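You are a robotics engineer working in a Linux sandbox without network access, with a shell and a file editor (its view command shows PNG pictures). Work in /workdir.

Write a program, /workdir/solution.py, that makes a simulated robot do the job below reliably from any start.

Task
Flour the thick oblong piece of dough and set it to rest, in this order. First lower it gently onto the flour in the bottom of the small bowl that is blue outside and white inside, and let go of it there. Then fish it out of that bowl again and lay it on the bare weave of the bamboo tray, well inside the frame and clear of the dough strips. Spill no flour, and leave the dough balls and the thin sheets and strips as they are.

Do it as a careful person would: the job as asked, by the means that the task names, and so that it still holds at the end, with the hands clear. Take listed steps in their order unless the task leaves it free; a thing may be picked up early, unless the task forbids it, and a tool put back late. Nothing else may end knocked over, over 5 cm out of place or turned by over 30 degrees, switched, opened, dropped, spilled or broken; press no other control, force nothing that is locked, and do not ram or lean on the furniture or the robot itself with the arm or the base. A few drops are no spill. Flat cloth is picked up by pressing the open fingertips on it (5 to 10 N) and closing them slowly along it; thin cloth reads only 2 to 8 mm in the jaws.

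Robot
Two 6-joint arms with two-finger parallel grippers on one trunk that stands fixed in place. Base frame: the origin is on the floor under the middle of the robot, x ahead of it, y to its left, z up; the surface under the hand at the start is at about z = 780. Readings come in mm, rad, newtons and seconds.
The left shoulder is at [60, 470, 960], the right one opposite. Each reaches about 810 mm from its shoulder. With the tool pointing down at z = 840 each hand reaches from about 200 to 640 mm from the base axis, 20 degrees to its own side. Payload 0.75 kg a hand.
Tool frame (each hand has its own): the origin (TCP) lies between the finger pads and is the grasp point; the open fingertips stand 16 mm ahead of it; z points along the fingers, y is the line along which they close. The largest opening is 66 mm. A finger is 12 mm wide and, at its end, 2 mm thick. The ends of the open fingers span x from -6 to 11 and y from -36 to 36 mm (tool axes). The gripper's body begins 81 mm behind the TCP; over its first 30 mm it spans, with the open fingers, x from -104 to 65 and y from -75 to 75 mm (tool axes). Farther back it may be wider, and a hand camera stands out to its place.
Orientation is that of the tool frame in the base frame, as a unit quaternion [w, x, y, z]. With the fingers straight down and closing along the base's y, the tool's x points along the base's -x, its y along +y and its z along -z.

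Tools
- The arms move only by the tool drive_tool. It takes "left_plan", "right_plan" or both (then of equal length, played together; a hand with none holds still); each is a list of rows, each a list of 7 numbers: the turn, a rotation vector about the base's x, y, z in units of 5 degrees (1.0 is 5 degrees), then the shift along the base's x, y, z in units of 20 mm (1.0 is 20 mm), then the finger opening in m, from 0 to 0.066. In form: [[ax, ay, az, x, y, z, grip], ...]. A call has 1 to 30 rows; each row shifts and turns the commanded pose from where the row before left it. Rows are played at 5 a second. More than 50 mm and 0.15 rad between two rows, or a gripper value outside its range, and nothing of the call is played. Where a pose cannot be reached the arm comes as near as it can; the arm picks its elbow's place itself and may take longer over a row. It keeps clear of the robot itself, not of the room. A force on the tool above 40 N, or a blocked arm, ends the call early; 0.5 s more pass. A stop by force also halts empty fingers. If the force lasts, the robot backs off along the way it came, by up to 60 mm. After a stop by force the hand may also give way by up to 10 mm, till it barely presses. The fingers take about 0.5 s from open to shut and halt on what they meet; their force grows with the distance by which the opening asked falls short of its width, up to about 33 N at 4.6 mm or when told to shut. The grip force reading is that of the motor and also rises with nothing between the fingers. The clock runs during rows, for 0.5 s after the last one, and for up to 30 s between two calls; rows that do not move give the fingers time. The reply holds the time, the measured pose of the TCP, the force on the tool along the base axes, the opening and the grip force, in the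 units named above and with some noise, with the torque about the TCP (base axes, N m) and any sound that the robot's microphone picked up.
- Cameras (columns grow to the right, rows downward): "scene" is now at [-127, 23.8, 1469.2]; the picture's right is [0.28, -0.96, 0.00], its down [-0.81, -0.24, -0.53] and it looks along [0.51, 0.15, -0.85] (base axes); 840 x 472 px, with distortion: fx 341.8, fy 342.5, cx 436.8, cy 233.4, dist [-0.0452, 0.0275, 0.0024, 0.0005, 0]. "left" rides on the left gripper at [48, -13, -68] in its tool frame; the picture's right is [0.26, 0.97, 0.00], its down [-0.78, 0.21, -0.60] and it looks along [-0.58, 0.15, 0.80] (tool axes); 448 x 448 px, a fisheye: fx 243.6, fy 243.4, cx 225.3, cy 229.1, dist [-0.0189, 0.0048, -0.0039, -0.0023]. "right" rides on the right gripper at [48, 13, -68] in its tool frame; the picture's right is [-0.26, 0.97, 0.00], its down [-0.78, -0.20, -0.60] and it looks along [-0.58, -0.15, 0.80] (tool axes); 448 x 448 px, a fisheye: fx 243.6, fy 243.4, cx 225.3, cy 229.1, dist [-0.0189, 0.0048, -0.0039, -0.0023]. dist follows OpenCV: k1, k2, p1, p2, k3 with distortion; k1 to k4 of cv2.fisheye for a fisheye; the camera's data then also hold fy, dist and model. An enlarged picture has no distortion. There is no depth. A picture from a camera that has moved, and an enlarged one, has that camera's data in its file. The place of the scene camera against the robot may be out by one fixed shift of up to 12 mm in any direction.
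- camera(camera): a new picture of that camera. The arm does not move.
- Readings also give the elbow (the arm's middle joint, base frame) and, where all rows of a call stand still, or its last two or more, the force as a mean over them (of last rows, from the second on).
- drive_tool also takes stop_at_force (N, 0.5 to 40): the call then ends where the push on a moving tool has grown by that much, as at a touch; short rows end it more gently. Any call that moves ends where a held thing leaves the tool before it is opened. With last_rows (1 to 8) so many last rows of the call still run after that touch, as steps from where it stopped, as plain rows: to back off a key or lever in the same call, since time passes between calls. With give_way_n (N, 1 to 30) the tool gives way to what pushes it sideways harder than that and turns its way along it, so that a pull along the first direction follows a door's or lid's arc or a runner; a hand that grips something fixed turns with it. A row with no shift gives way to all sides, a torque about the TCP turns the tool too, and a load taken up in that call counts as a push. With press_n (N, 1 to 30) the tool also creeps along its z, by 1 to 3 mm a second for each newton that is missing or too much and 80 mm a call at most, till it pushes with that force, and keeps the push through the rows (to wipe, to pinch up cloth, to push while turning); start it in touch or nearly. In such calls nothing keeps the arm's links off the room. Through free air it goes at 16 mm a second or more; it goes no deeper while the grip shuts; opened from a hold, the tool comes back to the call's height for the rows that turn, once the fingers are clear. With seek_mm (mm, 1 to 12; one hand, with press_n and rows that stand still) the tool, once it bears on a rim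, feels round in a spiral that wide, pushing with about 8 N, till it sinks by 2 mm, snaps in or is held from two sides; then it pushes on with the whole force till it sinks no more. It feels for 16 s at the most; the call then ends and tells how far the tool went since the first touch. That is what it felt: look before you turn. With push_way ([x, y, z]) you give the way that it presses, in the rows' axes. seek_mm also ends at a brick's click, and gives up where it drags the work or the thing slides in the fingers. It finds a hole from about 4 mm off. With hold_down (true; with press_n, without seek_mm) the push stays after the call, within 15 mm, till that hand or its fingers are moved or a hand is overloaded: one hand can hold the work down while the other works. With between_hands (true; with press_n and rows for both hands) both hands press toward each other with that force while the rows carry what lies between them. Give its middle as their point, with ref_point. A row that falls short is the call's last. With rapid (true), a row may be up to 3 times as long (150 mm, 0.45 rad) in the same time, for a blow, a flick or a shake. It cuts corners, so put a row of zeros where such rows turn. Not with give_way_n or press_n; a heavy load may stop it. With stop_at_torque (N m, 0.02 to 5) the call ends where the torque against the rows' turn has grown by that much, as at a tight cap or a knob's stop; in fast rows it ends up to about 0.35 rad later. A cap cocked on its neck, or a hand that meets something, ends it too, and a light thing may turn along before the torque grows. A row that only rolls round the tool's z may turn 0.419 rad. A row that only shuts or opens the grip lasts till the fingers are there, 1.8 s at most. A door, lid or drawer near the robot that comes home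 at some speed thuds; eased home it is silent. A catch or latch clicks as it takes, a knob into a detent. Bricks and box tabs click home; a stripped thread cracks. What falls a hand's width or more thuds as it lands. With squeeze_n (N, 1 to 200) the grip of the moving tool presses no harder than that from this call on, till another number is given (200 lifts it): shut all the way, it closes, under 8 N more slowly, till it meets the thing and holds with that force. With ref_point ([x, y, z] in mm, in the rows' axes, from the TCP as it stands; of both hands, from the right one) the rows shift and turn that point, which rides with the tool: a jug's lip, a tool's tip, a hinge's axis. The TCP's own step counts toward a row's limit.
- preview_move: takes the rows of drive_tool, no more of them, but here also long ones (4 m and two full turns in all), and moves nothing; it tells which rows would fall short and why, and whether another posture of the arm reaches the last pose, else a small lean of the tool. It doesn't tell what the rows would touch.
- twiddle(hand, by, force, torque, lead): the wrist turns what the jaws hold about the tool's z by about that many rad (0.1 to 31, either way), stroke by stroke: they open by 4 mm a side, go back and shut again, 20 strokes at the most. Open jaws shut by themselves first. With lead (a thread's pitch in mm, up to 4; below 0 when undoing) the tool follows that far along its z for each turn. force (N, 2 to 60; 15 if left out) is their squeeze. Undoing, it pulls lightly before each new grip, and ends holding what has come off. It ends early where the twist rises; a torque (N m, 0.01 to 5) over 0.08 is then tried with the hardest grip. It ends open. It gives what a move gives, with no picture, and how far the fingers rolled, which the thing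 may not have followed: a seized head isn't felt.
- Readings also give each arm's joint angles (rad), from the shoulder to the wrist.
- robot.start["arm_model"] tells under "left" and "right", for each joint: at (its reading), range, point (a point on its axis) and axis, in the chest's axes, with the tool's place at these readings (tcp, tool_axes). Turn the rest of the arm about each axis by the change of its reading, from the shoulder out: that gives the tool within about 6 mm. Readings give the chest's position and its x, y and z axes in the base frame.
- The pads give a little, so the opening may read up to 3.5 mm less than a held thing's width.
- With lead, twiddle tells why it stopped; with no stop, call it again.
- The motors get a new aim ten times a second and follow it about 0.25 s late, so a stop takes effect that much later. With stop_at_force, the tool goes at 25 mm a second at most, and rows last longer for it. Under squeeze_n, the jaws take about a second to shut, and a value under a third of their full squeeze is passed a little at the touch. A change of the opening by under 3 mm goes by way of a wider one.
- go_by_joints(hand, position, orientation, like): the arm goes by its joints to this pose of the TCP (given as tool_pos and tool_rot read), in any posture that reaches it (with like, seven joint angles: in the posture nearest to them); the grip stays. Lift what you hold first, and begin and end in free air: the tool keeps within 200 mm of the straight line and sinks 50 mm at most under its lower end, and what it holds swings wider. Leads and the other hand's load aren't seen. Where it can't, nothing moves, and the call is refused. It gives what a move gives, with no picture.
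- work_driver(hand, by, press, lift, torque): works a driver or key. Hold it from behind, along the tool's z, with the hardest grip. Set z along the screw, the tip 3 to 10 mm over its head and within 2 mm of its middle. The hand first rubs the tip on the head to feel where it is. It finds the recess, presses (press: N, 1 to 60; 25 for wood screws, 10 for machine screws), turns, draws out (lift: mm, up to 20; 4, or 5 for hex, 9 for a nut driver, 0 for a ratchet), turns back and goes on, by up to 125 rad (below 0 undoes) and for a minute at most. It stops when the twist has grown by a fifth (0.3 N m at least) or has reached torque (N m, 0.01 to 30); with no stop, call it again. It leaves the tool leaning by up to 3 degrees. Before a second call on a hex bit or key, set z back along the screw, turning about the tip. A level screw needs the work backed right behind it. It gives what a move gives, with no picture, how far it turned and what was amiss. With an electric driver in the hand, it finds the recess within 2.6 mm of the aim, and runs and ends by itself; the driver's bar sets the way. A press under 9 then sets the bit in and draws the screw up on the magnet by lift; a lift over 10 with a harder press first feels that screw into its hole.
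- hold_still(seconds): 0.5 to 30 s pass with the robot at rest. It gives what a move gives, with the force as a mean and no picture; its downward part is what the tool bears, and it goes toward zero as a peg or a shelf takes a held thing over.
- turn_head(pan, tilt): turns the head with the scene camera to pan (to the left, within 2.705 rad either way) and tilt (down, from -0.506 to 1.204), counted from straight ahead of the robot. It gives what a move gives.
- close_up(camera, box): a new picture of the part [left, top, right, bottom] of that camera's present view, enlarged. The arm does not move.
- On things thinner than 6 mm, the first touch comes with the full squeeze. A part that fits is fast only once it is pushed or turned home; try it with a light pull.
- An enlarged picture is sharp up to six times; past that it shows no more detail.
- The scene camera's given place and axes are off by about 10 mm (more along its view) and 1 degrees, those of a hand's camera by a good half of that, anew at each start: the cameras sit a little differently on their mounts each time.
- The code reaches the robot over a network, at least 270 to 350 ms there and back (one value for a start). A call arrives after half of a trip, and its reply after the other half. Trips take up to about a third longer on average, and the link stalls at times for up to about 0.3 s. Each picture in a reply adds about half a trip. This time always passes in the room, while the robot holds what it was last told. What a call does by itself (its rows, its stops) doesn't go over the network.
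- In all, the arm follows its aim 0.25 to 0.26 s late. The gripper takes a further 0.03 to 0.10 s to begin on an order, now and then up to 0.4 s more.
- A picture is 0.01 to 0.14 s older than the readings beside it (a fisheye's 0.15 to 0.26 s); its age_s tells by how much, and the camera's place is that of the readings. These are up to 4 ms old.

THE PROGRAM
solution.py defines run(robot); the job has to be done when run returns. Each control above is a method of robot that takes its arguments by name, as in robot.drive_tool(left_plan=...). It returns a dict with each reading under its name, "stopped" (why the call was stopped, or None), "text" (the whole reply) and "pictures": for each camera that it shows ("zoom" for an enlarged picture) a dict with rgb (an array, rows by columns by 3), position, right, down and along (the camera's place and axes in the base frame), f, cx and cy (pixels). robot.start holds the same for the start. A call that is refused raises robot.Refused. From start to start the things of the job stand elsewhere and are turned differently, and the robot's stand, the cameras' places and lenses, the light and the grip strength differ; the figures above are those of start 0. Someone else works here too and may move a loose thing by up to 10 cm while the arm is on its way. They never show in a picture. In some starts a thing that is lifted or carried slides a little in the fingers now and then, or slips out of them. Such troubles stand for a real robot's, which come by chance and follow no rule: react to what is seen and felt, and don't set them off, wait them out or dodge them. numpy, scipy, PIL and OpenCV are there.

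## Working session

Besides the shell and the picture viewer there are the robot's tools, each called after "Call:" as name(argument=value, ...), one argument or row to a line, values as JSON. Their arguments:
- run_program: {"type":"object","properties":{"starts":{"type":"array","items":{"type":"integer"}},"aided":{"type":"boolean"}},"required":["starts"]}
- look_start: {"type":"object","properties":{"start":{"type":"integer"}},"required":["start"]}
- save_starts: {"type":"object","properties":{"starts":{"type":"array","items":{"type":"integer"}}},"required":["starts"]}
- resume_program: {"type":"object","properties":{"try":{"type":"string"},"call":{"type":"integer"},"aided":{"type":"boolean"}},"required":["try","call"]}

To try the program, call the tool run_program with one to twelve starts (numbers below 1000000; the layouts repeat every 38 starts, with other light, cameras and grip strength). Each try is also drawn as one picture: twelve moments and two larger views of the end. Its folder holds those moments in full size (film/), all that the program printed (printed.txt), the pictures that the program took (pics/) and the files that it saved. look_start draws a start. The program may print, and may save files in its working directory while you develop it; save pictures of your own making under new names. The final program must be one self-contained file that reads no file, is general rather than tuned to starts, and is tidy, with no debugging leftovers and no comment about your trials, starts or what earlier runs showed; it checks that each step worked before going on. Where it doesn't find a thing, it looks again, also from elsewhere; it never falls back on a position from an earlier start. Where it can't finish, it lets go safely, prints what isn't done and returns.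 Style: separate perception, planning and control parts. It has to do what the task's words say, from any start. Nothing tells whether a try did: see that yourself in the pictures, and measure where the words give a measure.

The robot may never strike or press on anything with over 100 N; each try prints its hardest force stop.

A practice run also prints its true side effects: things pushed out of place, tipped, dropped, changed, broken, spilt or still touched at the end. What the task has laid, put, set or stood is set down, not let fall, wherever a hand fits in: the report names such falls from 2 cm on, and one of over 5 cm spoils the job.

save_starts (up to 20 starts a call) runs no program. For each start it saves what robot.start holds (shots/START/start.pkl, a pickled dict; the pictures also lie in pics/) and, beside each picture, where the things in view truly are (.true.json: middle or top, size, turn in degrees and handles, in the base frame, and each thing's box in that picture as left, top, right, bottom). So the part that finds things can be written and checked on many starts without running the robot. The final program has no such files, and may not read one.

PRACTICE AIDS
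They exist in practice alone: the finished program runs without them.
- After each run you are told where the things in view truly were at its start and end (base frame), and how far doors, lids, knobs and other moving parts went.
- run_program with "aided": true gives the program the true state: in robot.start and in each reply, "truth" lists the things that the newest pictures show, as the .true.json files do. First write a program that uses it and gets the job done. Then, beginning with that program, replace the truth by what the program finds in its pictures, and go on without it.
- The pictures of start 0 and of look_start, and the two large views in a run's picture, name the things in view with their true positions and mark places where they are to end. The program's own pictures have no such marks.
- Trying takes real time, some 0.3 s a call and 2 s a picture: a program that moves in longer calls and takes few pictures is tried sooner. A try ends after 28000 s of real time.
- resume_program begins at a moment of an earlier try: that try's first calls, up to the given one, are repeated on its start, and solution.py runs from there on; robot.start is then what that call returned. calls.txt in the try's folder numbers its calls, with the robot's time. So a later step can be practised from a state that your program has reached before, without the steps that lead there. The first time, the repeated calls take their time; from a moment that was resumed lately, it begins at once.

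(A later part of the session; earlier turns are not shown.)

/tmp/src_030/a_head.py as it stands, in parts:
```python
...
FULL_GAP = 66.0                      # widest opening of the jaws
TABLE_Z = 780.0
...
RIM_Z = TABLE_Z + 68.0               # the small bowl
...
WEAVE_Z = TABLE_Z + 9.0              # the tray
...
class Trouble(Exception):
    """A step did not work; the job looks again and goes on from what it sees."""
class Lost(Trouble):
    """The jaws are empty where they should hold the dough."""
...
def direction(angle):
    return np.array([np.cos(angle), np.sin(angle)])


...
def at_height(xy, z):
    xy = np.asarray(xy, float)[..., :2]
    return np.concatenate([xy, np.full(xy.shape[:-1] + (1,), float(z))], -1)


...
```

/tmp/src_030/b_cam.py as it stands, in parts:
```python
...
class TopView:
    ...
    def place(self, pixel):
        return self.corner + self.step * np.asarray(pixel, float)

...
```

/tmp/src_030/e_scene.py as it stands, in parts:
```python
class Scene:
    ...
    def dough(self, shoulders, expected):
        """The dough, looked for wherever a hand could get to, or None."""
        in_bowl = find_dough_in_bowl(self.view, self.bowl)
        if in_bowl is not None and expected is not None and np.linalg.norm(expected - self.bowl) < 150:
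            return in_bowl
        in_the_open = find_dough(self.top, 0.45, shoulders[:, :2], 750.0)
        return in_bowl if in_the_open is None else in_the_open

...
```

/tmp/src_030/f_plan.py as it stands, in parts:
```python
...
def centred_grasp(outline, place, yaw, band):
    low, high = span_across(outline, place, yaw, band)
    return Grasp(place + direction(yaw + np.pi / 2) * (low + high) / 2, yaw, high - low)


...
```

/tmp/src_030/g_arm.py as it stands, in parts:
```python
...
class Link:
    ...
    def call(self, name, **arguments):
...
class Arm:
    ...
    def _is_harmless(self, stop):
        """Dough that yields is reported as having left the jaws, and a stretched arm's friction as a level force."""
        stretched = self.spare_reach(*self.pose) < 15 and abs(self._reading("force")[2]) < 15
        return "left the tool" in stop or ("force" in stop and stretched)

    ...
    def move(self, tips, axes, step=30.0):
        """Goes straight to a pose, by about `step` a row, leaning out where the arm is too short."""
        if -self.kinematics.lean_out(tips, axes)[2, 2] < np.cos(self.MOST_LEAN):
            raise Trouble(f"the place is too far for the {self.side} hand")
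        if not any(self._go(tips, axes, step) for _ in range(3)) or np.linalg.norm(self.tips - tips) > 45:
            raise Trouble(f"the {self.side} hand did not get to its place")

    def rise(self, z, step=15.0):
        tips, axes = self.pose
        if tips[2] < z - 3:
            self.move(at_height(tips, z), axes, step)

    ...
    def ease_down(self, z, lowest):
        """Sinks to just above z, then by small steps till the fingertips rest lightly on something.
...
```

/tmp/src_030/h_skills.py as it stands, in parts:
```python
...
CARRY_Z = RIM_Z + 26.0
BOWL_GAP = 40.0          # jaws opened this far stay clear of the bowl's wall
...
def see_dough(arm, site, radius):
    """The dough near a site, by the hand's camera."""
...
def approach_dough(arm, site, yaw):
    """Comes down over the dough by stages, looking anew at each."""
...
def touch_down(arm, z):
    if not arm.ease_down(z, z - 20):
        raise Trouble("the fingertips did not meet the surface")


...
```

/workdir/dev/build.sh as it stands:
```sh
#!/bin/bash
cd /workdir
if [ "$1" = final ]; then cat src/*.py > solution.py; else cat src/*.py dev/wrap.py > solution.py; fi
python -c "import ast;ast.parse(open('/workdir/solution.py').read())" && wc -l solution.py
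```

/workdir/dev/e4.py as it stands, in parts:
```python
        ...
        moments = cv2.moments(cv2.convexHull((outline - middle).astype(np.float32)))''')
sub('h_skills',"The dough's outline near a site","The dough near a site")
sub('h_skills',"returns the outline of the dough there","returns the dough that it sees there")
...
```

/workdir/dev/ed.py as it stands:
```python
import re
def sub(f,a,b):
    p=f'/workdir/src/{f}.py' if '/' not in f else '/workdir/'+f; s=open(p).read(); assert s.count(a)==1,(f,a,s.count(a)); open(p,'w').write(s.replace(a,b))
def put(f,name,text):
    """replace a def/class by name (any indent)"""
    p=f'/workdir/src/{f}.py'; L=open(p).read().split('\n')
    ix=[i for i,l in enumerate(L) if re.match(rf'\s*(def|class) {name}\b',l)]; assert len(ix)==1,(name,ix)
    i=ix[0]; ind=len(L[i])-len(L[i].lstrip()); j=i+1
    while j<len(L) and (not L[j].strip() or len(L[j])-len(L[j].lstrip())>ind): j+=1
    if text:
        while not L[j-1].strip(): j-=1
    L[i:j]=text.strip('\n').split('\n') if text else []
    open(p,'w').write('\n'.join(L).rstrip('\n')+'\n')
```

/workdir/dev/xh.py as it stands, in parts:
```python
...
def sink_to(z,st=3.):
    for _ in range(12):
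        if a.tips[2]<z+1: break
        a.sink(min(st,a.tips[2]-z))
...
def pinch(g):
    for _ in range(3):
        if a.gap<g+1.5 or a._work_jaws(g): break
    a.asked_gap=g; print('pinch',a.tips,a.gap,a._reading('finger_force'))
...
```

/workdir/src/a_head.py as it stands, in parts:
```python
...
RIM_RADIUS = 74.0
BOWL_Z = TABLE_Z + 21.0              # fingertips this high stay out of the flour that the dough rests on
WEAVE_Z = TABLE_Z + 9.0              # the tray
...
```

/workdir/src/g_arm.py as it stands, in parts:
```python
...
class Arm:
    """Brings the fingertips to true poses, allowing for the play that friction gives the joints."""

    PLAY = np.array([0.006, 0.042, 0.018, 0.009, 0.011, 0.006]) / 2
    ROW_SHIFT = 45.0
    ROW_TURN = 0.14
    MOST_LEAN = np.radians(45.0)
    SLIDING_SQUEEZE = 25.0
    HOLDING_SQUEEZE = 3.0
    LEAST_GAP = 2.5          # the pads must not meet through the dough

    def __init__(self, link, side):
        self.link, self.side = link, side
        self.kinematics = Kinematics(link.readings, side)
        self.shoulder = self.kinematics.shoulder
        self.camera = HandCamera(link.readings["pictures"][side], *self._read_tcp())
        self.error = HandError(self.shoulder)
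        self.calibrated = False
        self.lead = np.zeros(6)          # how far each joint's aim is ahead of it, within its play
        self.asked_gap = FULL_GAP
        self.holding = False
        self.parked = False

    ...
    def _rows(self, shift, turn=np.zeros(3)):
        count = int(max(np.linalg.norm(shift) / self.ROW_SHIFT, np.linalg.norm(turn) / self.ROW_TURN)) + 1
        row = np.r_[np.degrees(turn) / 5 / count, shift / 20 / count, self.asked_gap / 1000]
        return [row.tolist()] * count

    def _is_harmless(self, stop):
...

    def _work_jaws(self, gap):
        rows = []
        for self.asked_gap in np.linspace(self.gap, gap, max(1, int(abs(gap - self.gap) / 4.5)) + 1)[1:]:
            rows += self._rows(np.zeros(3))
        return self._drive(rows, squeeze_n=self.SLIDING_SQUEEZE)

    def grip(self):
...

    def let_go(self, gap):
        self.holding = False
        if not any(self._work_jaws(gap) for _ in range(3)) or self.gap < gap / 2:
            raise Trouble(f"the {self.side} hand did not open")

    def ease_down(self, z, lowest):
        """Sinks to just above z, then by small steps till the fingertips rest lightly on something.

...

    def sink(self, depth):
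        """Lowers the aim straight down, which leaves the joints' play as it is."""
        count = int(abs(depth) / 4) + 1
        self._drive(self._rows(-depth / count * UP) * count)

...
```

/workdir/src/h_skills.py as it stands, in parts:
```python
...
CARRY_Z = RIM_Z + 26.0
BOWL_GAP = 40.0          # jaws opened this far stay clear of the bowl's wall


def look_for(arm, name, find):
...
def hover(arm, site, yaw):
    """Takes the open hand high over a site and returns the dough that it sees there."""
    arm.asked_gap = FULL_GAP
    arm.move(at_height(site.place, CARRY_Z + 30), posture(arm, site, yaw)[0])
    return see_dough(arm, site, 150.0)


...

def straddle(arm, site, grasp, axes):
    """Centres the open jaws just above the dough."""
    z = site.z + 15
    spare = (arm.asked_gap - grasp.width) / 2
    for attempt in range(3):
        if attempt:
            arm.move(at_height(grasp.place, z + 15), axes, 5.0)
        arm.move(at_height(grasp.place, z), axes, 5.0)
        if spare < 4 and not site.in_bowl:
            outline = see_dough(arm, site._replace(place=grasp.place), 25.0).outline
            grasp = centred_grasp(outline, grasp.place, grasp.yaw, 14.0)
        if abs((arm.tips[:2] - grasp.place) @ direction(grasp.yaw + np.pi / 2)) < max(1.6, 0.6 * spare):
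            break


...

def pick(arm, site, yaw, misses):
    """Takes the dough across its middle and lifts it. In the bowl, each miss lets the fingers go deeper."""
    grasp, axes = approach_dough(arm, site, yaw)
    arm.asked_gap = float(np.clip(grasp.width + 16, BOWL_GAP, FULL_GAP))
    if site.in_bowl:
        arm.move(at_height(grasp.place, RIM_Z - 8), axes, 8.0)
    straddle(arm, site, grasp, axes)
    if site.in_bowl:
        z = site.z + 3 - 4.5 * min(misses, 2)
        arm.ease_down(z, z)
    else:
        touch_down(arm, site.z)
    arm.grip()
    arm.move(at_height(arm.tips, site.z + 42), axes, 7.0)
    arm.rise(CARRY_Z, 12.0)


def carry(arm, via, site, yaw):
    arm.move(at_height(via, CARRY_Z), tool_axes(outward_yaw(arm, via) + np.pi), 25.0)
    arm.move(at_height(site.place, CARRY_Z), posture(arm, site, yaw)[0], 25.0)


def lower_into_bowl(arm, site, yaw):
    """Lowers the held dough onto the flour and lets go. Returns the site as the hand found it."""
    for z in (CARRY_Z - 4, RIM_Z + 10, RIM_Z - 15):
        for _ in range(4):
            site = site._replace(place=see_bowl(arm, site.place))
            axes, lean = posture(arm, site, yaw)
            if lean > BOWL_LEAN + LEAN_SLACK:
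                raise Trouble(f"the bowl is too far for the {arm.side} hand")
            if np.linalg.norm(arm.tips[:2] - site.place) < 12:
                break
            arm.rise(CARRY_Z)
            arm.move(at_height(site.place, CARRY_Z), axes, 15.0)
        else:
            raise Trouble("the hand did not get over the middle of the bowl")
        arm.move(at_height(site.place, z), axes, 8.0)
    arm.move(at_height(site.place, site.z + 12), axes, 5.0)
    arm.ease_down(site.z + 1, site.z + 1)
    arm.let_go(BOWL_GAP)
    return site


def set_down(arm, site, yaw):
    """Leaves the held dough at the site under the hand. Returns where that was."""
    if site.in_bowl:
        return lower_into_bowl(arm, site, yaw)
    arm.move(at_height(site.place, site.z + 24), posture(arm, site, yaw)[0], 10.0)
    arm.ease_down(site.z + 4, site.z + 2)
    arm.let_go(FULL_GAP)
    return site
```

```bash
cd /workdir/dev; grep -n 'BOWL_Z\|BOWL_GAP' ../src/*.py; python - <<'EOF'
from ed import *
sub('a_head','BOWL_Z = TABLE_Z + 21.0 ','BOWL_Z = TABLE_Z + 23.0 ')
sub('g_arm','''    HOLDING_SQUEEZE = 3.0
''','''    HOLDING_SQUEEZE = 2.0    # more would squeeze a ridge out below the fingertips
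    JAW_STEP = 3.6           # a row; the jaws do not follow steps under 3 mm
''')
sub('g_arm','''        self.asked_gap = FULL_GAP
''','''        self.asked_gap = self.sent_gap = FULL_GAP
''')
sub('g_arm','''        row = np.r_[np.degrees(turn) / 5 / count, shift / 20 / count, self.asked_gap / 1000]
        return [row.tolist()] * count
''','''        return [np.r_[np.degrees(turn) / 5, shift / 20] / count] * count

    def _with_jaws(self, rows):
        """The rows with an opening that goes slowly to the asked one, and more rows where that takes longer."""
        count = max(1, int(abs(self.asked_gap - self.sent_gap) / self.JAW_STEP))
        rows = rows + [np.zeros(6)] * (count - len(rows))
        gaps = np.interp(np.arange(len(rows)) + 1, [0, count], [self.sent_gap, self.asked_gap])
        return np.c_[rows, gaps / 1000].tolist()
''')
put('g_arm','_drive','''
    def _drive(self, rows):
        """Plays the rows. False if they were cut short with nothing amiss."""
        rows, jaw_range = self._with_jaws(rows), sorted((self.sent_gap, self.asked_gap))
        squeeze = self.HOLDING_SQUEEZE if self.holding else self.SLIDING_SQUEEZE
        options = {} if self.sent_gap == self.asked_gap else {"squeeze_n": squeeze}
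        self.sent_gap, self.parked = self.asked_gap, False
        for first in range(0, len(rows), 30):
            plan = {f"{self.side}_plan": rows[first:first + 30]}
            stop = self.link.call("drive_tool", **plan, **options)["stopped"]
            if stop:
                self.link.call("hold_still", seconds=0.5)
                self.lead, self.sent_gap = np.zeros(6), np.clip(self.gap, *jaw_range)
            if self.holding and self.empty:
                self.holding = False
                raise Lost(f"the {self.side} hand has lost the dough")
            if stop and not self._is_harmless(stop):
                raise Trouble(f"the {self.side} arm {stop}")
            if stop:
                return False
        return True
''')
put('g_arm','_work_jaws','''
    def _work_jaws(self, gap):
        self.asked_gap = gap
        if not any(self._drive([]) or abs(self.gap - gap) < 3 for _ in range(4)):
            raise Trouble(f"the {self.side} hand's jaws do not move")
''')
put('g_arm','grip','''
    def grip(self, gap, z=None):
        """Slides the fingers together to the gap, then pinches lightly, rising to z meanwhile if that is given."""
        self._work_jaws(gap)
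        self.asked_gap, self.holding = self.LEAST_GAP, True
        if z is None:
            self._drive([])
        else:
            tips, axes = self.pose
            self.move(at_height(tips, z), axes, max(0.3 * (z - tips[2]), 1.0))
''')
put('g_arm','let_go','''
    def let_go(self, gap):
        self.holding, self.sent_gap = False, self.gap
        self._work_jaws(gap)
        if self.gap < gap / 2:
            raise Trouble(f"the {self.side} hand did not open")
''')
sub('g_arm','''    def sink(self, depth):''','''    def sink_to(self, z):
        """Sinks by small steps to z, unless something bears the hand before."""
        allowed = self.tips[2] - z + 7
        while self.tips[2] > z + 1 and allowed > 0:
            depth = min(4.0, self.tips[2] - z)
            self.sink(depth)
            allowed -= depth

    def sink(self, depth):''')
sub('h_skills','BOWL_GAP = 40.0 ','BOWL_GAP = 38.0 ')
sub('h_skills','''    arm.asked_gap = FULL_GAP
    arm.move(at_height(site.place, CARRY_Z + 30)''','''    arm.asked_gap = BOWL_GAP if site.in_bowl else FULL_GAP
    arm.move(at_height(site.place, CARRY_Z + 30)''')
put('h_skills','straddle','''
def descents(arm, z, axes, place):
    """Comes down to `place()` up to three times; the caller stops once the hand rests near enough."""
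    for attempt in range(3):
        if attempt:
            arm.move(at_height(place(), z + 15), axes, 5.0)
        arm.move(at_height(place(), z), axes, 5.0)
        yield
''' and '''
def come_down(arm, place, z, axes, anew):
    """The joints' play leaves the hand a little off its place; coming down anew mends that."""
    if anew:
        arm.move(at_height(place, z + 15), axes, 5.0)
    arm.move(at_height(place, z), axes, 5.0)


def straddle(arm, site, grasp, axes):
    """Centres the open jaws just above the dough."""
    spare = (arm.asked_gap - grasp.width) / 2
    for anew in (False, True, True):
        come_down(arm, grasp.place, site.z + 15, axes, anew)
        if spare < 4 and not site.in_bowl:
            outline = see_dough(arm, site._replace(place=grasp.place), 25.0).outline
            grasp = centred_grasp(outline, grasp.place, grasp.yaw, 14.0)
        if abs((arm.tips[:2] - grasp.place) @ direction(grasp.yaw + np.pi / 2)) < np.clip(0.6 * spare, 1.6, 3.0):
            break
''')
put('h_skills','pick','''
def pick(arm, site, yaw, misses):
    """Takes the dough across its middle and lifts it.

    In the bowl the fingers stay above the flour and rise as they pinch, so that no flour is squeezed
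    and puffs out; each miss lets them go deeper.
    """
    grasp, axes = approach_dough(arm, site, yaw)
    arm.asked_gap = BOWL_GAP if grasp.width < BOWL_GAP - 12 else min(grasp.width + 16, FULL_GAP)
    if site.in_bowl:
        z = site.z - 4.5 * min(misses, 2)
        arm.move(at_height(grasp.place, RIM_Z - 8), axes, 8.0)
        straddle(arm, site, grasp, axes)
        arm.sink_to(z)
        arm.grip(FOLD_GAP + 3, z + 4)
    else:
        straddle(arm, site, grasp, axes)
        touch_down(arm, site.z)
        arm.grip(FOLD_GAP)
    arm.move(at_height(arm.tips, site.z + 42), axes, 7.0)
    arm.rise(CARRY_Z, 12.0)
''')
sub('h_skills','''of the bowl's wall
''','''of the bowl's wall
FOLD_GAP = 14.0          # jaws closed this far have raised a fold, whose sides are about to meet
''')
sub('h_skills','''    arm.move(at_height(site.place, site.z + 12), axes, 5.0)
    arm.ease_down(site.z + 1, site.z + 1)
''','''    for anew in (False, True, True):
        come_down(arm, site.place, site.z + 13, axes, anew)
        if np.linalg.norm(arm.tips[:2] - site.place) < 3.5:
            break
    arm.sink_to(site.z)
''')
sub('h_skills','''    arm.ease_down(site.z + 4, site.z + 2)
''','''    arm.sink_to(site.z + (8 if site.z == WEAVE_Z else 4))
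''')
EOF
sed -i "s/f(self,\*a,\*\*k); print(f'\[{len(_log)-1}\] t{self.link.readings\[\"t\"\]:.0f}',name,np.array(a)/f(self,*a,**k); print(f'[{len(_log)-1}] t{self.link.readings[\"t\"]:.0f}',name,np.array(a,float)/" wrap.py
./build.sh && python mock.py "none slipbowl" 2>&1 | tail -20
```

```text
../src/a_head.py:23:BOWL_Z = TABLE_Z + 21.0              # fingertips this high stay out of the flour that the dough rests on
../src/d_dough.py:73:    top = TopView(view, bowl, RIM_RADIUS, BOWL_Z, 1.0)
../src/d_dough.py:74:    at_rim = top.xy + (view.position[:2] - top.xy) * (RIM_Z - BOWL_Z) / (view.position[2] - BOWL_Z)
../src/f_plan.py:17:        return Site(scene.bowl, BOWL_Z, True)
../src/h_skills.py:8:BOWL_GAP = 40.0          # jaws opened this far stay clear of the bowl's wall
../src/h_skills.py:76:        bottom = at_height(rim.middle + 58.0 * direction(np.arange(12) * np.pi / 6).T, BOWL_Z)
../src/h_skills.py:125:    arm.asked_gap = float(np.clip(grasp.width + 16, BOWL_GAP, FULL_GAP))
../src/h_skills.py:161:    arm.let_go(BOWL_GAP)
../src/i_job.py:32:                arm.let_go(BOWL_GAP)
../src/i_job.py:111:                    arm.let_go(BOWL_GAP)
1337 solution.py
## none
  picked right [0.  0.4 3. ]
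  released at [300.  89. 801.] fall 12 bowl off 1
  picked left [ 0.2  0.7 14.3]
  released at [624. 378. 783.] fall -6 bowl off 434
Looking again, since the left hand has lost the dough. | Done: the floured dough rests on the tray's bare weave. | 99 | calls
## slipbowl
  picked right [0.2 0.9 3. ]
  EVENT slipbowl
  released at [300.  89. 869.] fall 81 bowl off 1
Looking again, since the left hand has lost the dough. | Looking again, since the left hand has lost the dough. | Looking again, since the left hand has lost the dough. | Looking again, since the left hand has lost the dough. | Looking again, since the left hand has lost the dough. | Not done: the dough is neither floured nor seen to rest well inside the tray. | 241 | calls
```

```bash
cd /workdir && ls && ls src dev && wc -l src/*.py && cat src/a_head.py
```

```text
dev
pics
runs
shots
solution.py
src
start0
dev:
allp.py
arm0.py
bp.py
build.sh
cams.py
e1.py
e2.py
e3.py
e4.py
ed.py
fc.py
flour.py
fr.py
geo.py
hz.py
kin.py
lg.sh
lib.py
list.py
mkrep.py
mkx.py
mock.py
mont.py
o1.py
probe.py
rep.sh
sh.py
sl.sh
sq.py
t1.py
t10.py
t11.py
t12.py
t13.py
t14.py
t15.py
t2.py
t3.py
t4.py
t5.py
t6.py
t7.py
t8.py
t9.py
tops.py
wrap.py
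x1.py
x10.py
x11.py
x12.py
x13.py
x2.py
x3.py
x4.py
x5.py
x6.py
x7.py
x8.py
x9.py
x_base.py
xh.py
y_base.py
zf.py
zs.py

src:
a_head.py
b_cam.py
c_bowl.py
d_dough.py
e_scene.py
f_plan.py
g_arm.py
h_skills.py
i_job.py
  136 src/a_head.py
  194 src/b_cam.py
   95 src/c_bowl.py
  122 src/d_dough.py
   27 src/e_scene.py
  125 src/f_plan.py
  266 src/g_arm.py
  185 src/h_skills.py
  128 src/i_job.py
 1278 total
"""Flour the thick piece of dough in the small bowl and lay it on the bamboo tray.

Lengths are in mm and angles in rad, in the robot's base frame, unless noted.
"""
from collections import namedtuple
from contextlib import suppress
from itertools import cycle

import cv2
import numpy as np
from scipy import ndimage
from scipy.optimize import least_squares, minimize
from scipy.spatial.transform import Rotation

UP = np.array([0.0, 0.0, 1.0])
TIPS = np.array([0.0, 0.0, 16.0])    # between the fingertips, in the tool's axes
FULL_GAP = 66.0                      # widest opening of the jaws

TABLE_Z = 780.0
TABLE_FRONT = np.array([330.0, 0.0])  # the part of the table between the arms
RIM_Z = TABLE_Z + 68.0               # the small bowl
RIM_RADIUS = 74.0
BOWL_Z = TABLE_Z + 23.0              # fingertips this high stay out of the flour that the dough rests on
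WEAVE_Z = TABLE_Z + 9.0              # the tray
DOUGH_THICKNESS = 9.0
DOUGH_RADIUS = 49.0                  # from its middle to its corners


class Trouble(Exception):
    """A step did not work; the job looks again and goes on from what it sees."""


class Lost(Trouble):
    """The jaws are empty where they should hold the dough."""


# ======================================================================
# Geometry
# ======================================================================

def rotation(vector):
    return cv2.Rodrigues(np.asarray(vector, float))[0]


def rotation_vector(matrix):
    return cv2.Rodrigues(matrix)[0].ravel()


def wrap(angle, period=2 * np.pi):
    return (angle + period / 2) % period - period / 2


def direction(angle):
    return np.array([np.cos(angle), np.sin(angle)])


def bearing(vector):
    return float(np.arctan2(vector[1], vector[0]))


def at_height(xy, z):
    xy = np.asarray(xy, float)[..., :2]
    return np.concatenate([xy, np.full(xy.shape[:-1] + (1,), float(z))], -1)


def tool_axes(heading, lean=0.0):
    """Fingers down, the tool's x along the heading, and the fingers leaning towards it."""
    return rotation(UP * heading) @ np.diag([1.0, -1.0, -1.0]) @ rotation([0.0, lean, 0.0])


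def split_axes(axes):
    """Heading and tilt (a level rotation vector) of a tool that points roughly down."""
    axis = np.cross(-UP, axes[:, 2])
    size = np.linalg.norm(axis)
    tilt = axis * np.arctan2(size, -axes[2, 2]) / max(size, 1e-9)
    return bearing(rotation(-tilt) @ axes[:, 0]), tilt


class Kinematics:
    """One arm's six moving joints, from robot.start["arm_model"]."""

    LEVER = 200.0        # weighs angles against lengths
    RESERVE = 20.0       # the arm stays this much short of full stretch

    def __init__(self, start, side):
        model = start["arm_model"][side]
        chest = np.array(start["chest position"], float)
        axes = np.array(model["axis"], float)
        self.used = np.flatnonzero(np.linalg.norm(axes, axis=1) > 0.5)
        self.axes = axes[self.used] / np.linalg.norm(axes[self.used], axis=1, keepdims=True)
        self.points = np.array(model["point"], float)[self.used] + chest
        self.home = np.array(model["at"], float)[self.used]
        self.limits = np.array(model["range"], float)[self.used]
        self.home_tcp = np.array(model["tcp"], float) + chest
        self.home_axes = Rotation.from_matrix(np.array(model["tool_axes"]).T).as_matrix()
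        self.shoulder, elbow, wrist = self.points[[1, 2, 4]]
        self.reach = np.linalg.norm(elbow - self.shoulder) + np.linalg.norm(wrist - elbow) - self.RESERVE
        self.hand_length = np.linalg.norm(self.home_tcp - wrist) + TIPS[2]

    def spare_reach(self, tips, axes):
        return self.reach - np.linalg.norm(tips - self.hand_length * axes[:, 2] - self.shoulder)

    def lean_out(self, tips, axes):
        """The axes, leant away from the shoulder just so far that the fingertips get to their place."""
        pivot = np.cross(tips - self.shoulder, UP)
        step = rotation(0.002 * pivot / np.linalg.norm(pivot))
        for _ in range(400):
            if self.spare_reach(tips, axes) >= 0:
                break
            axes = step @ axes
        return axes

    def forward(self, joints):
        """TCP, tool axes and Jacobian."""
        turn, shift, axes, points = np.eye(3), np.zeros(3), [], []
        for axis, point, angle in zip(self.axes, self.points, joints - self.home):
            axes.append(turn @ axis)
            points.append(turn @ point + shift)
            step = rotation(axis * angle)
            shift = shift + turn @ (point - step @ point)
            turn = turn @ step
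        tcp = turn @ self.home_tcp + shift
        axes = np.array(axes)
        jacobian = np.vstack([np.cross(axes, tcp - np.array(points)).T, axes.T * self.LEVER])
        return tcp, turn @ self.home_axes, jacobian

    def inverse(self, tcp, axes, seed):
        joints = np.array(seed, float)
        for _ in range(40):
            now_tcp, now_axes, jacobian = self.forward(joints)
            miss = np.r_[tcp - now_tcp, self.LEVER * rotation_vector(axes @ now_axes.T)]
            if np.linalg.norm(miss) < 0.05:
                break
            step = np.linalg.solve(jacobian.T @ jacobian + 20 * np.eye(6), jacobian.T @ miss)
            joints = np.clip(joints + step / max(1.0, np.abs(step).max() / 0.3), *self.limits.T)
        return joints
```

```bash
cd /workdir && cat src/g_arm.py src/h_skills.py
```

```text
# ======================================================================
# Control: the arms and the head
# ======================================================================

class Link:
    """The robot with its newest readings."""

    def __init__(self, robot):
        self.robot = robot
        self.readings = robot.start

    def call(self, name, **arguments):
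        try:
            reply = getattr(self.robot, name)(**arguments)
        except self.robot.Refused as refusal:
            raise Trouble(f"{name} was refused: {refusal}") from refusal
        if "left_tool_pos" in reply:
            self.readings = reply
        return reply

    def picture(self, camera, box=None):
        if box is None:
            return self.call("camera", camera=camera)["pictures"][camera]
        return self.call("close_up", camera=camera, box=box)["pictures"]["zoom"]


class Arm:
    """Brings the fingertips to true poses, allowing for the play that friction gives the joints."""

    PLAY = np.array([0.006, 0.042, 0.018, 0.009, 0.011, 0.006]) / 2
    ROW_SHIFT = 45.0
    ROW_TURN = 0.14
    MOST_LEAN = np.radians(45.0)
    SLIDING_SQUEEZE = 25.0
    HOLDING_SQUEEZE = 2.0    # more would squeeze a ridge out below the fingertips
    JAW_STEP = 3.6           # a row; the jaws do not follow steps under 3 mm
    LEAST_GAP = 2.5          # the pads must not meet through the dough

    def __init__(self, link, side):
        self.link, self.side = link, side
        self.kinematics = Kinematics(link.readings, side)
        self.shoulder = self.kinematics.shoulder
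        self.camera = HandCamera(link.readings["pictures"][side], *self._read_tcp())
        self.error = HandError(self.shoulder)
        self.calibrated = False
        self.lead = np.zeros(6)          # how far each joint's aim is ahead of it, within its play
        self.asked_gap = self.sent_gap = FULL_GAP
        self.holding = False
        self.parked = False

    def _reading(self, name):
        return np.array(self.link.readings[f"{self.side}_{name}"], float)

    def _read_tcp(self):
        return self._reading("tool_pos"), Rotation.from_quat(np.roll(self._reading("tool_rot"), -1)).as_matrix()

    def _joints(self):
        return self.kinematics.inverse(*self._read_tcp(), self._reading("joint angles")[self.kinematics.used])

    @property
    def pose(self):
        tcp, axes = self._read_tcp()
        return self.error.to_true(tcp + axes @ TIPS, axes)

    @property
    def tips(self):
        return self.pose[0]

    @property
    def gap(self):
        return float(np.clip(self._reading("finger_gap"), 0.0, FULL_GAP))

    @property
    def empty(self):
        return self.gap < self.LEAST_GAP + 1 and self._reading("finger_force") < 0.7

    def spare_reach(self, tips, axes):
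        return self.kinematics.spare_reach(*self.error.to_read(tips, axes))

    def shoot(self, box=None):
        return Shot(self.link.picture(self.side, box), self.gap, self.holding)

    def view(self, shot, error=None):
        pose = (error or self.error).to_true(*self.camera.read_pose(shot.picture))
        view = View(shot.picture, self.camera.pose(*pose))
        view.clear = self.camera.clear_pixels(view, shot.gap, shot.loaded)
        return view

    def _path(self, tips, axes, step):
        """TCP poses, as they should read, along a straight line; the wrist rolls within its range."""
        ends = []
        for place, turn in (self.pose, (tips, axes)):
            heading, tilt = split_axes(turn)
            middle = bearing(place - self.shoulder) + np.pi
            ends.append(np.r_[place, tilt, middle + wrap(heading - middle)])
        change = ends[1] - ends[0]
        count = int(max(np.linalg.norm(change[:3]) / step, np.linalg.norm(change[3:]) / 0.1)) + 1
        for state in np.linspace(*ends, count + 1)[1:]:
            place, turn = self.error.to_read(state[:3], rotation(state[3:6]) @ tool_axes(state[6]))
            turn = self.kinematics.lean_out(place, turn)
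            yield place - turn @ TIPS, turn

    def _rows(self, shift, turn=np.zeros(3)):
        count = int(max(np.linalg.norm(shift) / self.ROW_SHIFT, np.linalg.norm(turn) / self.ROW_TURN)) + 1
        return [np.r_[np.degrees(turn) / 5, shift / 20] / count] * count

    def _with_jaws(self, rows):
        """The rows with an opening that goes slowly to the asked one, and more rows where that takes longer."""
        count = max(1, int(abs(self.asked_gap - self.sent_gap) / self.JAW_STEP))
        rows = rows + [np.zeros(6)] * (count - len(rows))
        gaps = np.interp(np.arange(len(rows)) + 1, [0, count], [self.sent_gap, self.asked_gap])
        return np.c_[rows, gaps / 1000].tolist()

    def _is_harmless(self, stop):
        """Dough that yields is reported as having left the jaws, and a stretched arm's friction as a level force."""
        stretched = self.spare_reach(*self.pose) < 15 and abs(self._reading("force")[2]) < 15
        return "left the tool" in stop or ("force" in stop and stretched)

    def _drive(self, rows):
        """Plays the rows. False if they were cut short with nothing amiss."""
        rows, jaw_range = self._with_jaws(rows), sorted((self.sent_gap, self.asked_gap))
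        squeeze = self.HOLDING_SQUEEZE if self.holding else self.SLIDING_SQUEEZE
        options = {} if self.sent_gap == self.asked_gap else {"squeeze_n": squeeze}
        self.sent_gap, self.parked = self.asked_gap, False
        for first in range(0, len(rows), 30):
            plan = {f"{self.side}_plan": rows[first:first + 30]}
            stop = self.link.call("drive_tool", **plan, **options)["stopped"]
            if stop:
                self.link.call("hold_still", seconds=0.5)
                self.lead, self.sent_gap = np.zeros(6), np.clip(self.gap, *jaw_range)
            if self.holding and self.empty:
                self.holding = False
                raise Lost(f"the {self.side} hand has lost the dough")
            if stop and not self._is_harmless(stop):
                raise Trouble(f"the {self.side} arm {stop}")
            if stop:
                return False
        return True

    def _go(self, tips, axes, step):
        kinematics = self.kinematics
        (tcp, turn), joints = self._read_tcp(), self._joints()
        lead, run, rows = self.lead, np.zeros(6), []
        ahead = kinematics.forward(joints)[2] @ lead
        rest = joints
        for next_tcp, next_turn in self._path(tips, axes, step):
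            joints = kinematics.inverse(next_tcp, next_turn, joints)
            change = np.where(np.abs(joints - rest) > 0.0008 + 0.1 * self.PLAY, joints - rest, 0.0)
            rest = rest + change
            run = np.where(change * run < 0, 0.0, run) + change
            lead = np.where(change != 0, np.sign(change) * self.PLAY, lead)
            next_ahead = kinematics.forward(joints)[2] @ lead
            extra = next_ahead - ahead
            rows += self._rows(next_tcp - tcp + extra[:3],
                               rotation_vector(next_turn @ turn.T) + extra[3:] / kinematics.LEVER)
            tcp, turn, ahead = next_tcp, next_turn, next_ahead
        if not self._drive(rows):
            return False
        short = joints - self._joints()
        dragged = np.abs(run) > np.abs(short) + 0.002
        self.lead = np.where(dragged, lead, np.clip(lead + short, -self.PLAY, self.PLAY))
        return True

    def move(self, tips, axes, step=30.0):
        """Goes straight to a pose, by about `step` a row, leaning out where the arm is too short."""
        if -self.kinematics.lean_out(tips, axes)[2, 2] < np.cos(self.MOST_LEAN):
            raise Trouble(f"the place is too far for the {self.side} hand")
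        if not any(self._go(tips, axes, step) for _ in range(3)) or np.linalg.norm(self.tips - tips) > 45:
            raise Trouble(f"the {self.side} hand did not get to its place")

    def rise(self, z, step=15.0):
        tips, axes = self.pose
        if tips[2] < z - 3:
            self.move(at_height(tips, z), axes, step)

    def _work_jaws(self, gap):
        self.asked_gap = gap
        if not any(self._drive([]) or abs(self.gap - gap) < 3 for _ in range(4)):
            raise Trouble(f"the {self.side} hand's jaws do not move")

    def grip(self, gap, z=None):
        """Slides the fingers together to the gap, then pinches lightly, rising to z meanwhile if that is given."""
        self._work_jaws(gap)
        self.asked_gap, self.holding = self.LEAST_GAP, True
        if z is None:
            self._drive([])
        else:
            tips, axes = self.pose
            self.move(at_height(tips, z), axes, max(0.3 * (z - tips[2]), 1.0))

    def let_go(self, gap):
        self.holding, self.sent_gap = False, self.gap
        self._work_jaws(gap)
        if self.gap < gap / 2:
            raise Trouble(f"the {self.side} hand did not open")

    def ease_down(self, z, lowest):
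        """Sinks to just above z, then by small steps till the fingertips rest lightly on something.

        Returns whether they did so above the lowest level.
        """
        self.sink(self.tips[2] - z - 3)
        pressed = max(0.0, self.tips[2] - z - 4)
        while pressed < 2.5:
            aim = self.tips[2] - 2.0
            if aim < lowest - 1:
                return False
            self.sink(2.0)
            short = self.tips[2] - aim
            pressed = pressed + short if short > 1.0 else 0.0
        self.sink(1.0 - pressed)
        return True

    def sink_to(self, z):
        """Sinks by small steps to z, unless something bears the hand before."""
        allowed = self.tips[2] - z + 7
        while self.tips[2] > z + 1 and allowed > 0:
            depth = min(4.0, self.tips[2] - z)
            self.sink(depth)
            allowed -= depth

    def sink(self, depth):
        """Lowers the aim straight down, which leaves the joints' play as it is."""
        count = int(abs(depth) / 4) + 1
        self._drive(self._rows(-depth / count * UP) * count)

    def park(self):
        """Up and aside, out of the head camera's sight of the table."""
        if not self.parked:
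            self.rise(RIM_Z + 60)
            place = self.shoulder + [240.0, 90.0 * np.sign(self.shoulder[1]), 80.0]
            self.move(place, tool_axes(np.pi), 40.0)
            self.parked = True


class Head:
    """The head camera. Its aim is trued on a thing whose place a hand has measured."""

    POSES = ((0.1, 0.85), (-0.1, 0.95), (0.3, 0.8))
    WORK_AREA = ((200, 0), (260, -330), (500, -420), (260, 330), (520, 740), (1000, 400))

    def __init__(self, link):
        self.link = link
        self.poses = cycle(self.POSES)
        self.box = None
        self.correction = np.eye(3)

    def look_elsewhere(self):
        pan, tilt = next(self.poses)
        self.link.call("turn_head", pan=pan, tilt=tilt)
        self.box = View(self.link.picture("scene")).box_around(at_height(self.WORK_AREA, TABLE_Z))

    def shoot(self):
        if self.box is None:
            self.look_elsewhere()
        return self.link.picture("scene", self.box)

    def view(self, picture):
        position, axes = camera_pose(picture)
        return View(picture, (position, self.correction @ axes))

    def true_up(self, view, seen, measured):
        a, b = ((point - view.position) / np.linalg.norm(point - view.position) for point in (seen, measured))
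        self.correction = rotation(np.cross(a, b)) @ self.correction


# ======================================================================
# Control: what a hand does
# ======================================================================

CARRY_Z = RIM_Z + 26.0
BOWL_GAP = 38.0          # jaws opened this far stay clear of the bowl's wall
FOLD_GAP = 14.0          # jaws closed this far have raised a fold, whose sides are about to meet


def look_for(arm, name, find):
    """What `find` makes out in the hand's view; at need the hand rises and looks again."""
    for z in (0.0, CARRY_Z + 30, CARRY_Z + 100):
        arm.rise(z)
        found = find(arm.view(arm.shoot()))
        if found is not None:
            return found
    raise Trouble(f"the {arm.side} hand does not see the {name}")


def see_bowl(arm, near):
    return look_for(arm, "bowl", lambda view: find_rim(view, near)).middle


def sight_rim(arm, shot, near, errors):
    """The rim's middle and the lines of sight to it, under that error of the hand which shows it best."""
    found = [(find_rim(view, near), view) for view in (arm.view(shot, error) for error in errors)]
    rim, view = max(found, key=lambda item: len(item[0].points) if item[0] else 0)
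    if rim is None:
        raise Trouble(f"the {arm.side} hand does not see the bowl")
    return rim.middle, (rim.points - view.position) @ view.axes


def fit_hand(arm, shots, bowl, errors):
    arm.camera.calibrate(shots)
    for _ in range(3):
        sightings = [(shot.picture, sight_rim(arm, shot, bowl, errors)[1]) for shot in shots]
        error, bowl, misfit = fit_hand_error(arm.camera, arm.shoulder, sightings, bowl)
        errors = [error]
    if misfit > 1.8:
        raise Trouble("the bowl's rim does not show alike from all sides")
    return error


def calibrate(arm, bowl):
    """Finds the true mount of the camera and the true tilt and height of the hand. Returns the bowl's place."""
    guesses = [HandError(arm.shoulder, (roll, pitch, 0.0, 0.0)) for roll in (0, -4, 4) for pitch in (0, -4, 4, -8, 8)]
    shots = []
    for back, side, height, gap in ((50, 30, 85, 44), (40, -25, 45, 22), (45, 0, 28, 66), (15, 0, 24, 36)):
        arm.asked_gap = gap
        for _ in range(2):
            aimed_at, yaw = bowl, outward_yaw(arm, bowl)
            place = bowl - back * direction(yaw) + side * direction(yaw + np.pi / 2)
            arm.move(at_height(place, RIM_Z + height), tool_axes(yaw + np.pi))
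            shot = arm.shoot()
            bowl = sight_rim(arm, shot, bowl, guesses)[0]
            if np.linalg.norm(bowl - aimed_at) < 50:
                break
        shots.append(shot)
    arm.error, arm.calibrated = fit_hand(arm, shots, bowl, guesses), True
    arm.rise(CARRY_Z + 20)
    return bowl


def see_dough(arm, site, radius):
    """The dough near a site, by the hand's camera."""
    def on_open_ground(view):
        top = TopView(view, site.place, radius + 50, site.z + 5, (view.position[2] - site.z) / 220)
        return find_dough(top, 0.33, [site.place], radius)

    def in_bowl(view):
        """An enlarged picture is exposed for the white bowl, which glares in a plain one."""
        rim = find_rim(view, site.place)
        if rim is None:
            return None
        bottom = at_height(rim.middle + 58.0 * direction(np.arange(12) * np.pi / 6).T, BOWL_Z)
        close = arm.view(arm.shoot(view.box_around(bottom)))
        return find_dough_in_bowl(close, rim.middle) or find_dough_in_bowl(view, rim.middle)

    return look_for(arm, "dough", in_bowl if site.in_bowl else on_open_ground)


def hover(arm, site, yaw):
    """Takes the open hand high over a site and returns the dough that it sees there."""
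    arm.asked_gap = BOWL_GAP if site.in_bowl else FULL_GAP
    arm.move(at_height(site.place, CARRY_Z + 30), posture(arm, site, yaw)[0])
    return see_dough(arm, site, 150.0)


def approach_dough(arm, site, yaw):
    """Comes down over the dough by stages, looking anew at each."""
    grasp = plan_grasp(hover(arm, site, yaw))
    for z in (CARRY_Z,) if site.in_bowl else (CARRY_Z, site.z + 50, site.z + 30):
        site = site._replace(place=grasp.place)
        arm.move(at_height(site.place, z), posture(arm, site, grasp.yaw)[0], 10.0)
        grasp = plan_grasp(see_dough(arm, site, 50.0))
        if np.linalg.norm(grasp.place - site.place) > 20:
            raise Trouble("the dough is no longer where it was")
    return grasp, posture(arm, site._replace(place=grasp.place), grasp.yaw)[0]


def come_down(arm, place, z, axes, anew):
    """The joints' play leaves the hand a little off its place; coming down anew mends that."""
    if anew:
        arm.move(at_height(place, z + 15), axes, 5.0)
    arm.move(at_height(place, z), axes, 5.0)


def straddle(arm, site, grasp, axes):
    """Centres the open jaws just above the dough."""
    spare = (arm.asked_gap - grasp.width) / 2
    for anew in (False, True, True):
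        come_down(arm, grasp.place, site.z + 15, axes, anew)
        if spare < 4 and not site.in_bowl:
            outline = see_dough(arm, site._replace(place=grasp.place), 25.0).outline
            grasp = centred_grasp(outline, grasp.place, grasp.yaw, 14.0)
        if abs((arm.tips[:2] - grasp.place) @ direction(grasp.yaw + np.pi / 2)) < np.clip(0.6 * spare, 1.6, 3.0):
            break


def touch_down(arm, z):
    if not arm.ease_down(z, z - 20):
        raise Trouble("the fingertips did not meet the surface")


def pick(arm, site, yaw, misses):
    """Takes the dough across its middle and lifts it.

    In the bowl the fingers stay above the flour and rise as they pinch, so that no flour is squeezed
    and puffs out; each miss lets them go deeper.
    """
    grasp, axes = approach_dough(arm, site, yaw)
    arm.asked_gap = BOWL_GAP if grasp.width < BOWL_GAP - 12 else min(grasp.width + 16, FULL_GAP)
    if site.in_bowl:
        z = site.z - 4.5 * min(misses, 2)
        arm.move(at_height(grasp.place, RIM_Z - 8), axes, 8.0)
        straddle(arm, site, grasp, axes)
        arm.sink_to(z)
        arm.grip(FOLD_GAP + 3, z + 4)
    else:
        straddle(arm, site, grasp, axes)
        touch_down(arm, site.z)
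        arm.grip(FOLD_GAP)
    arm.move(at_height(arm.tips, site.z + 42), axes, 7.0)
    arm.rise(CARRY_Z, 12.0)


def carry(arm, via, site, yaw):
    arm.move(at_height(via, CARRY_Z), tool_axes(outward_yaw(arm, via) + np.pi), 25.0)
    arm.move(at_height(site.place, CARRY_Z), posture(arm, site, yaw)[0], 25.0)


def lower_into_bowl(arm, site, yaw):
    """Lowers the held dough onto the flour and lets go. Returns the site as the hand found it."""
    for z in (CARRY_Z - 4, RIM_Z + 10, RIM_Z - 15):
        for _ in range(4):
            site = site._replace(place=see_bowl(arm, site.place))
            axes, lean = posture(arm, site, yaw)
            if lean > BOWL_LEAN + LEAN_SLACK:
                raise Trouble(f"the bowl is too far for the {arm.side} hand")
            if np.linalg.norm(arm.tips[:2] - site.place) < 12:
                break
            arm.rise(CARRY_Z)
            arm.move(at_height(site.place, CARRY_Z), axes, 15.0)
        else:
            raise Trouble("the hand did not get over the middle of the bowl")
        arm.move(at_height(site.place, z), axes, 8.0)
    for anew in (False, True, True):
        come_down(arm, site.place, site.z + 13, axes, anew)
        if np.linalg.norm(arm.tips[:2] - site.place) < 3.5:
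            break
    arm.sink_to(site.z)
    arm.let_go(BOWL_GAP)
    return site


def set_down(arm, site, yaw):
    """Leaves the held dough at the site under the hand. Returns where that was."""
    if site.in_bowl:
        return lower_into_bowl(arm, site, yaw)
    arm.move(at_height(site.place, site.z + 24), posture(arm, site, yaw)[0], 10.0)
    arm.sink_to(site.z + (8 if site.z == WEAVE_Z else 4))
    arm.let_go(FULL_GAP)
    return site
```

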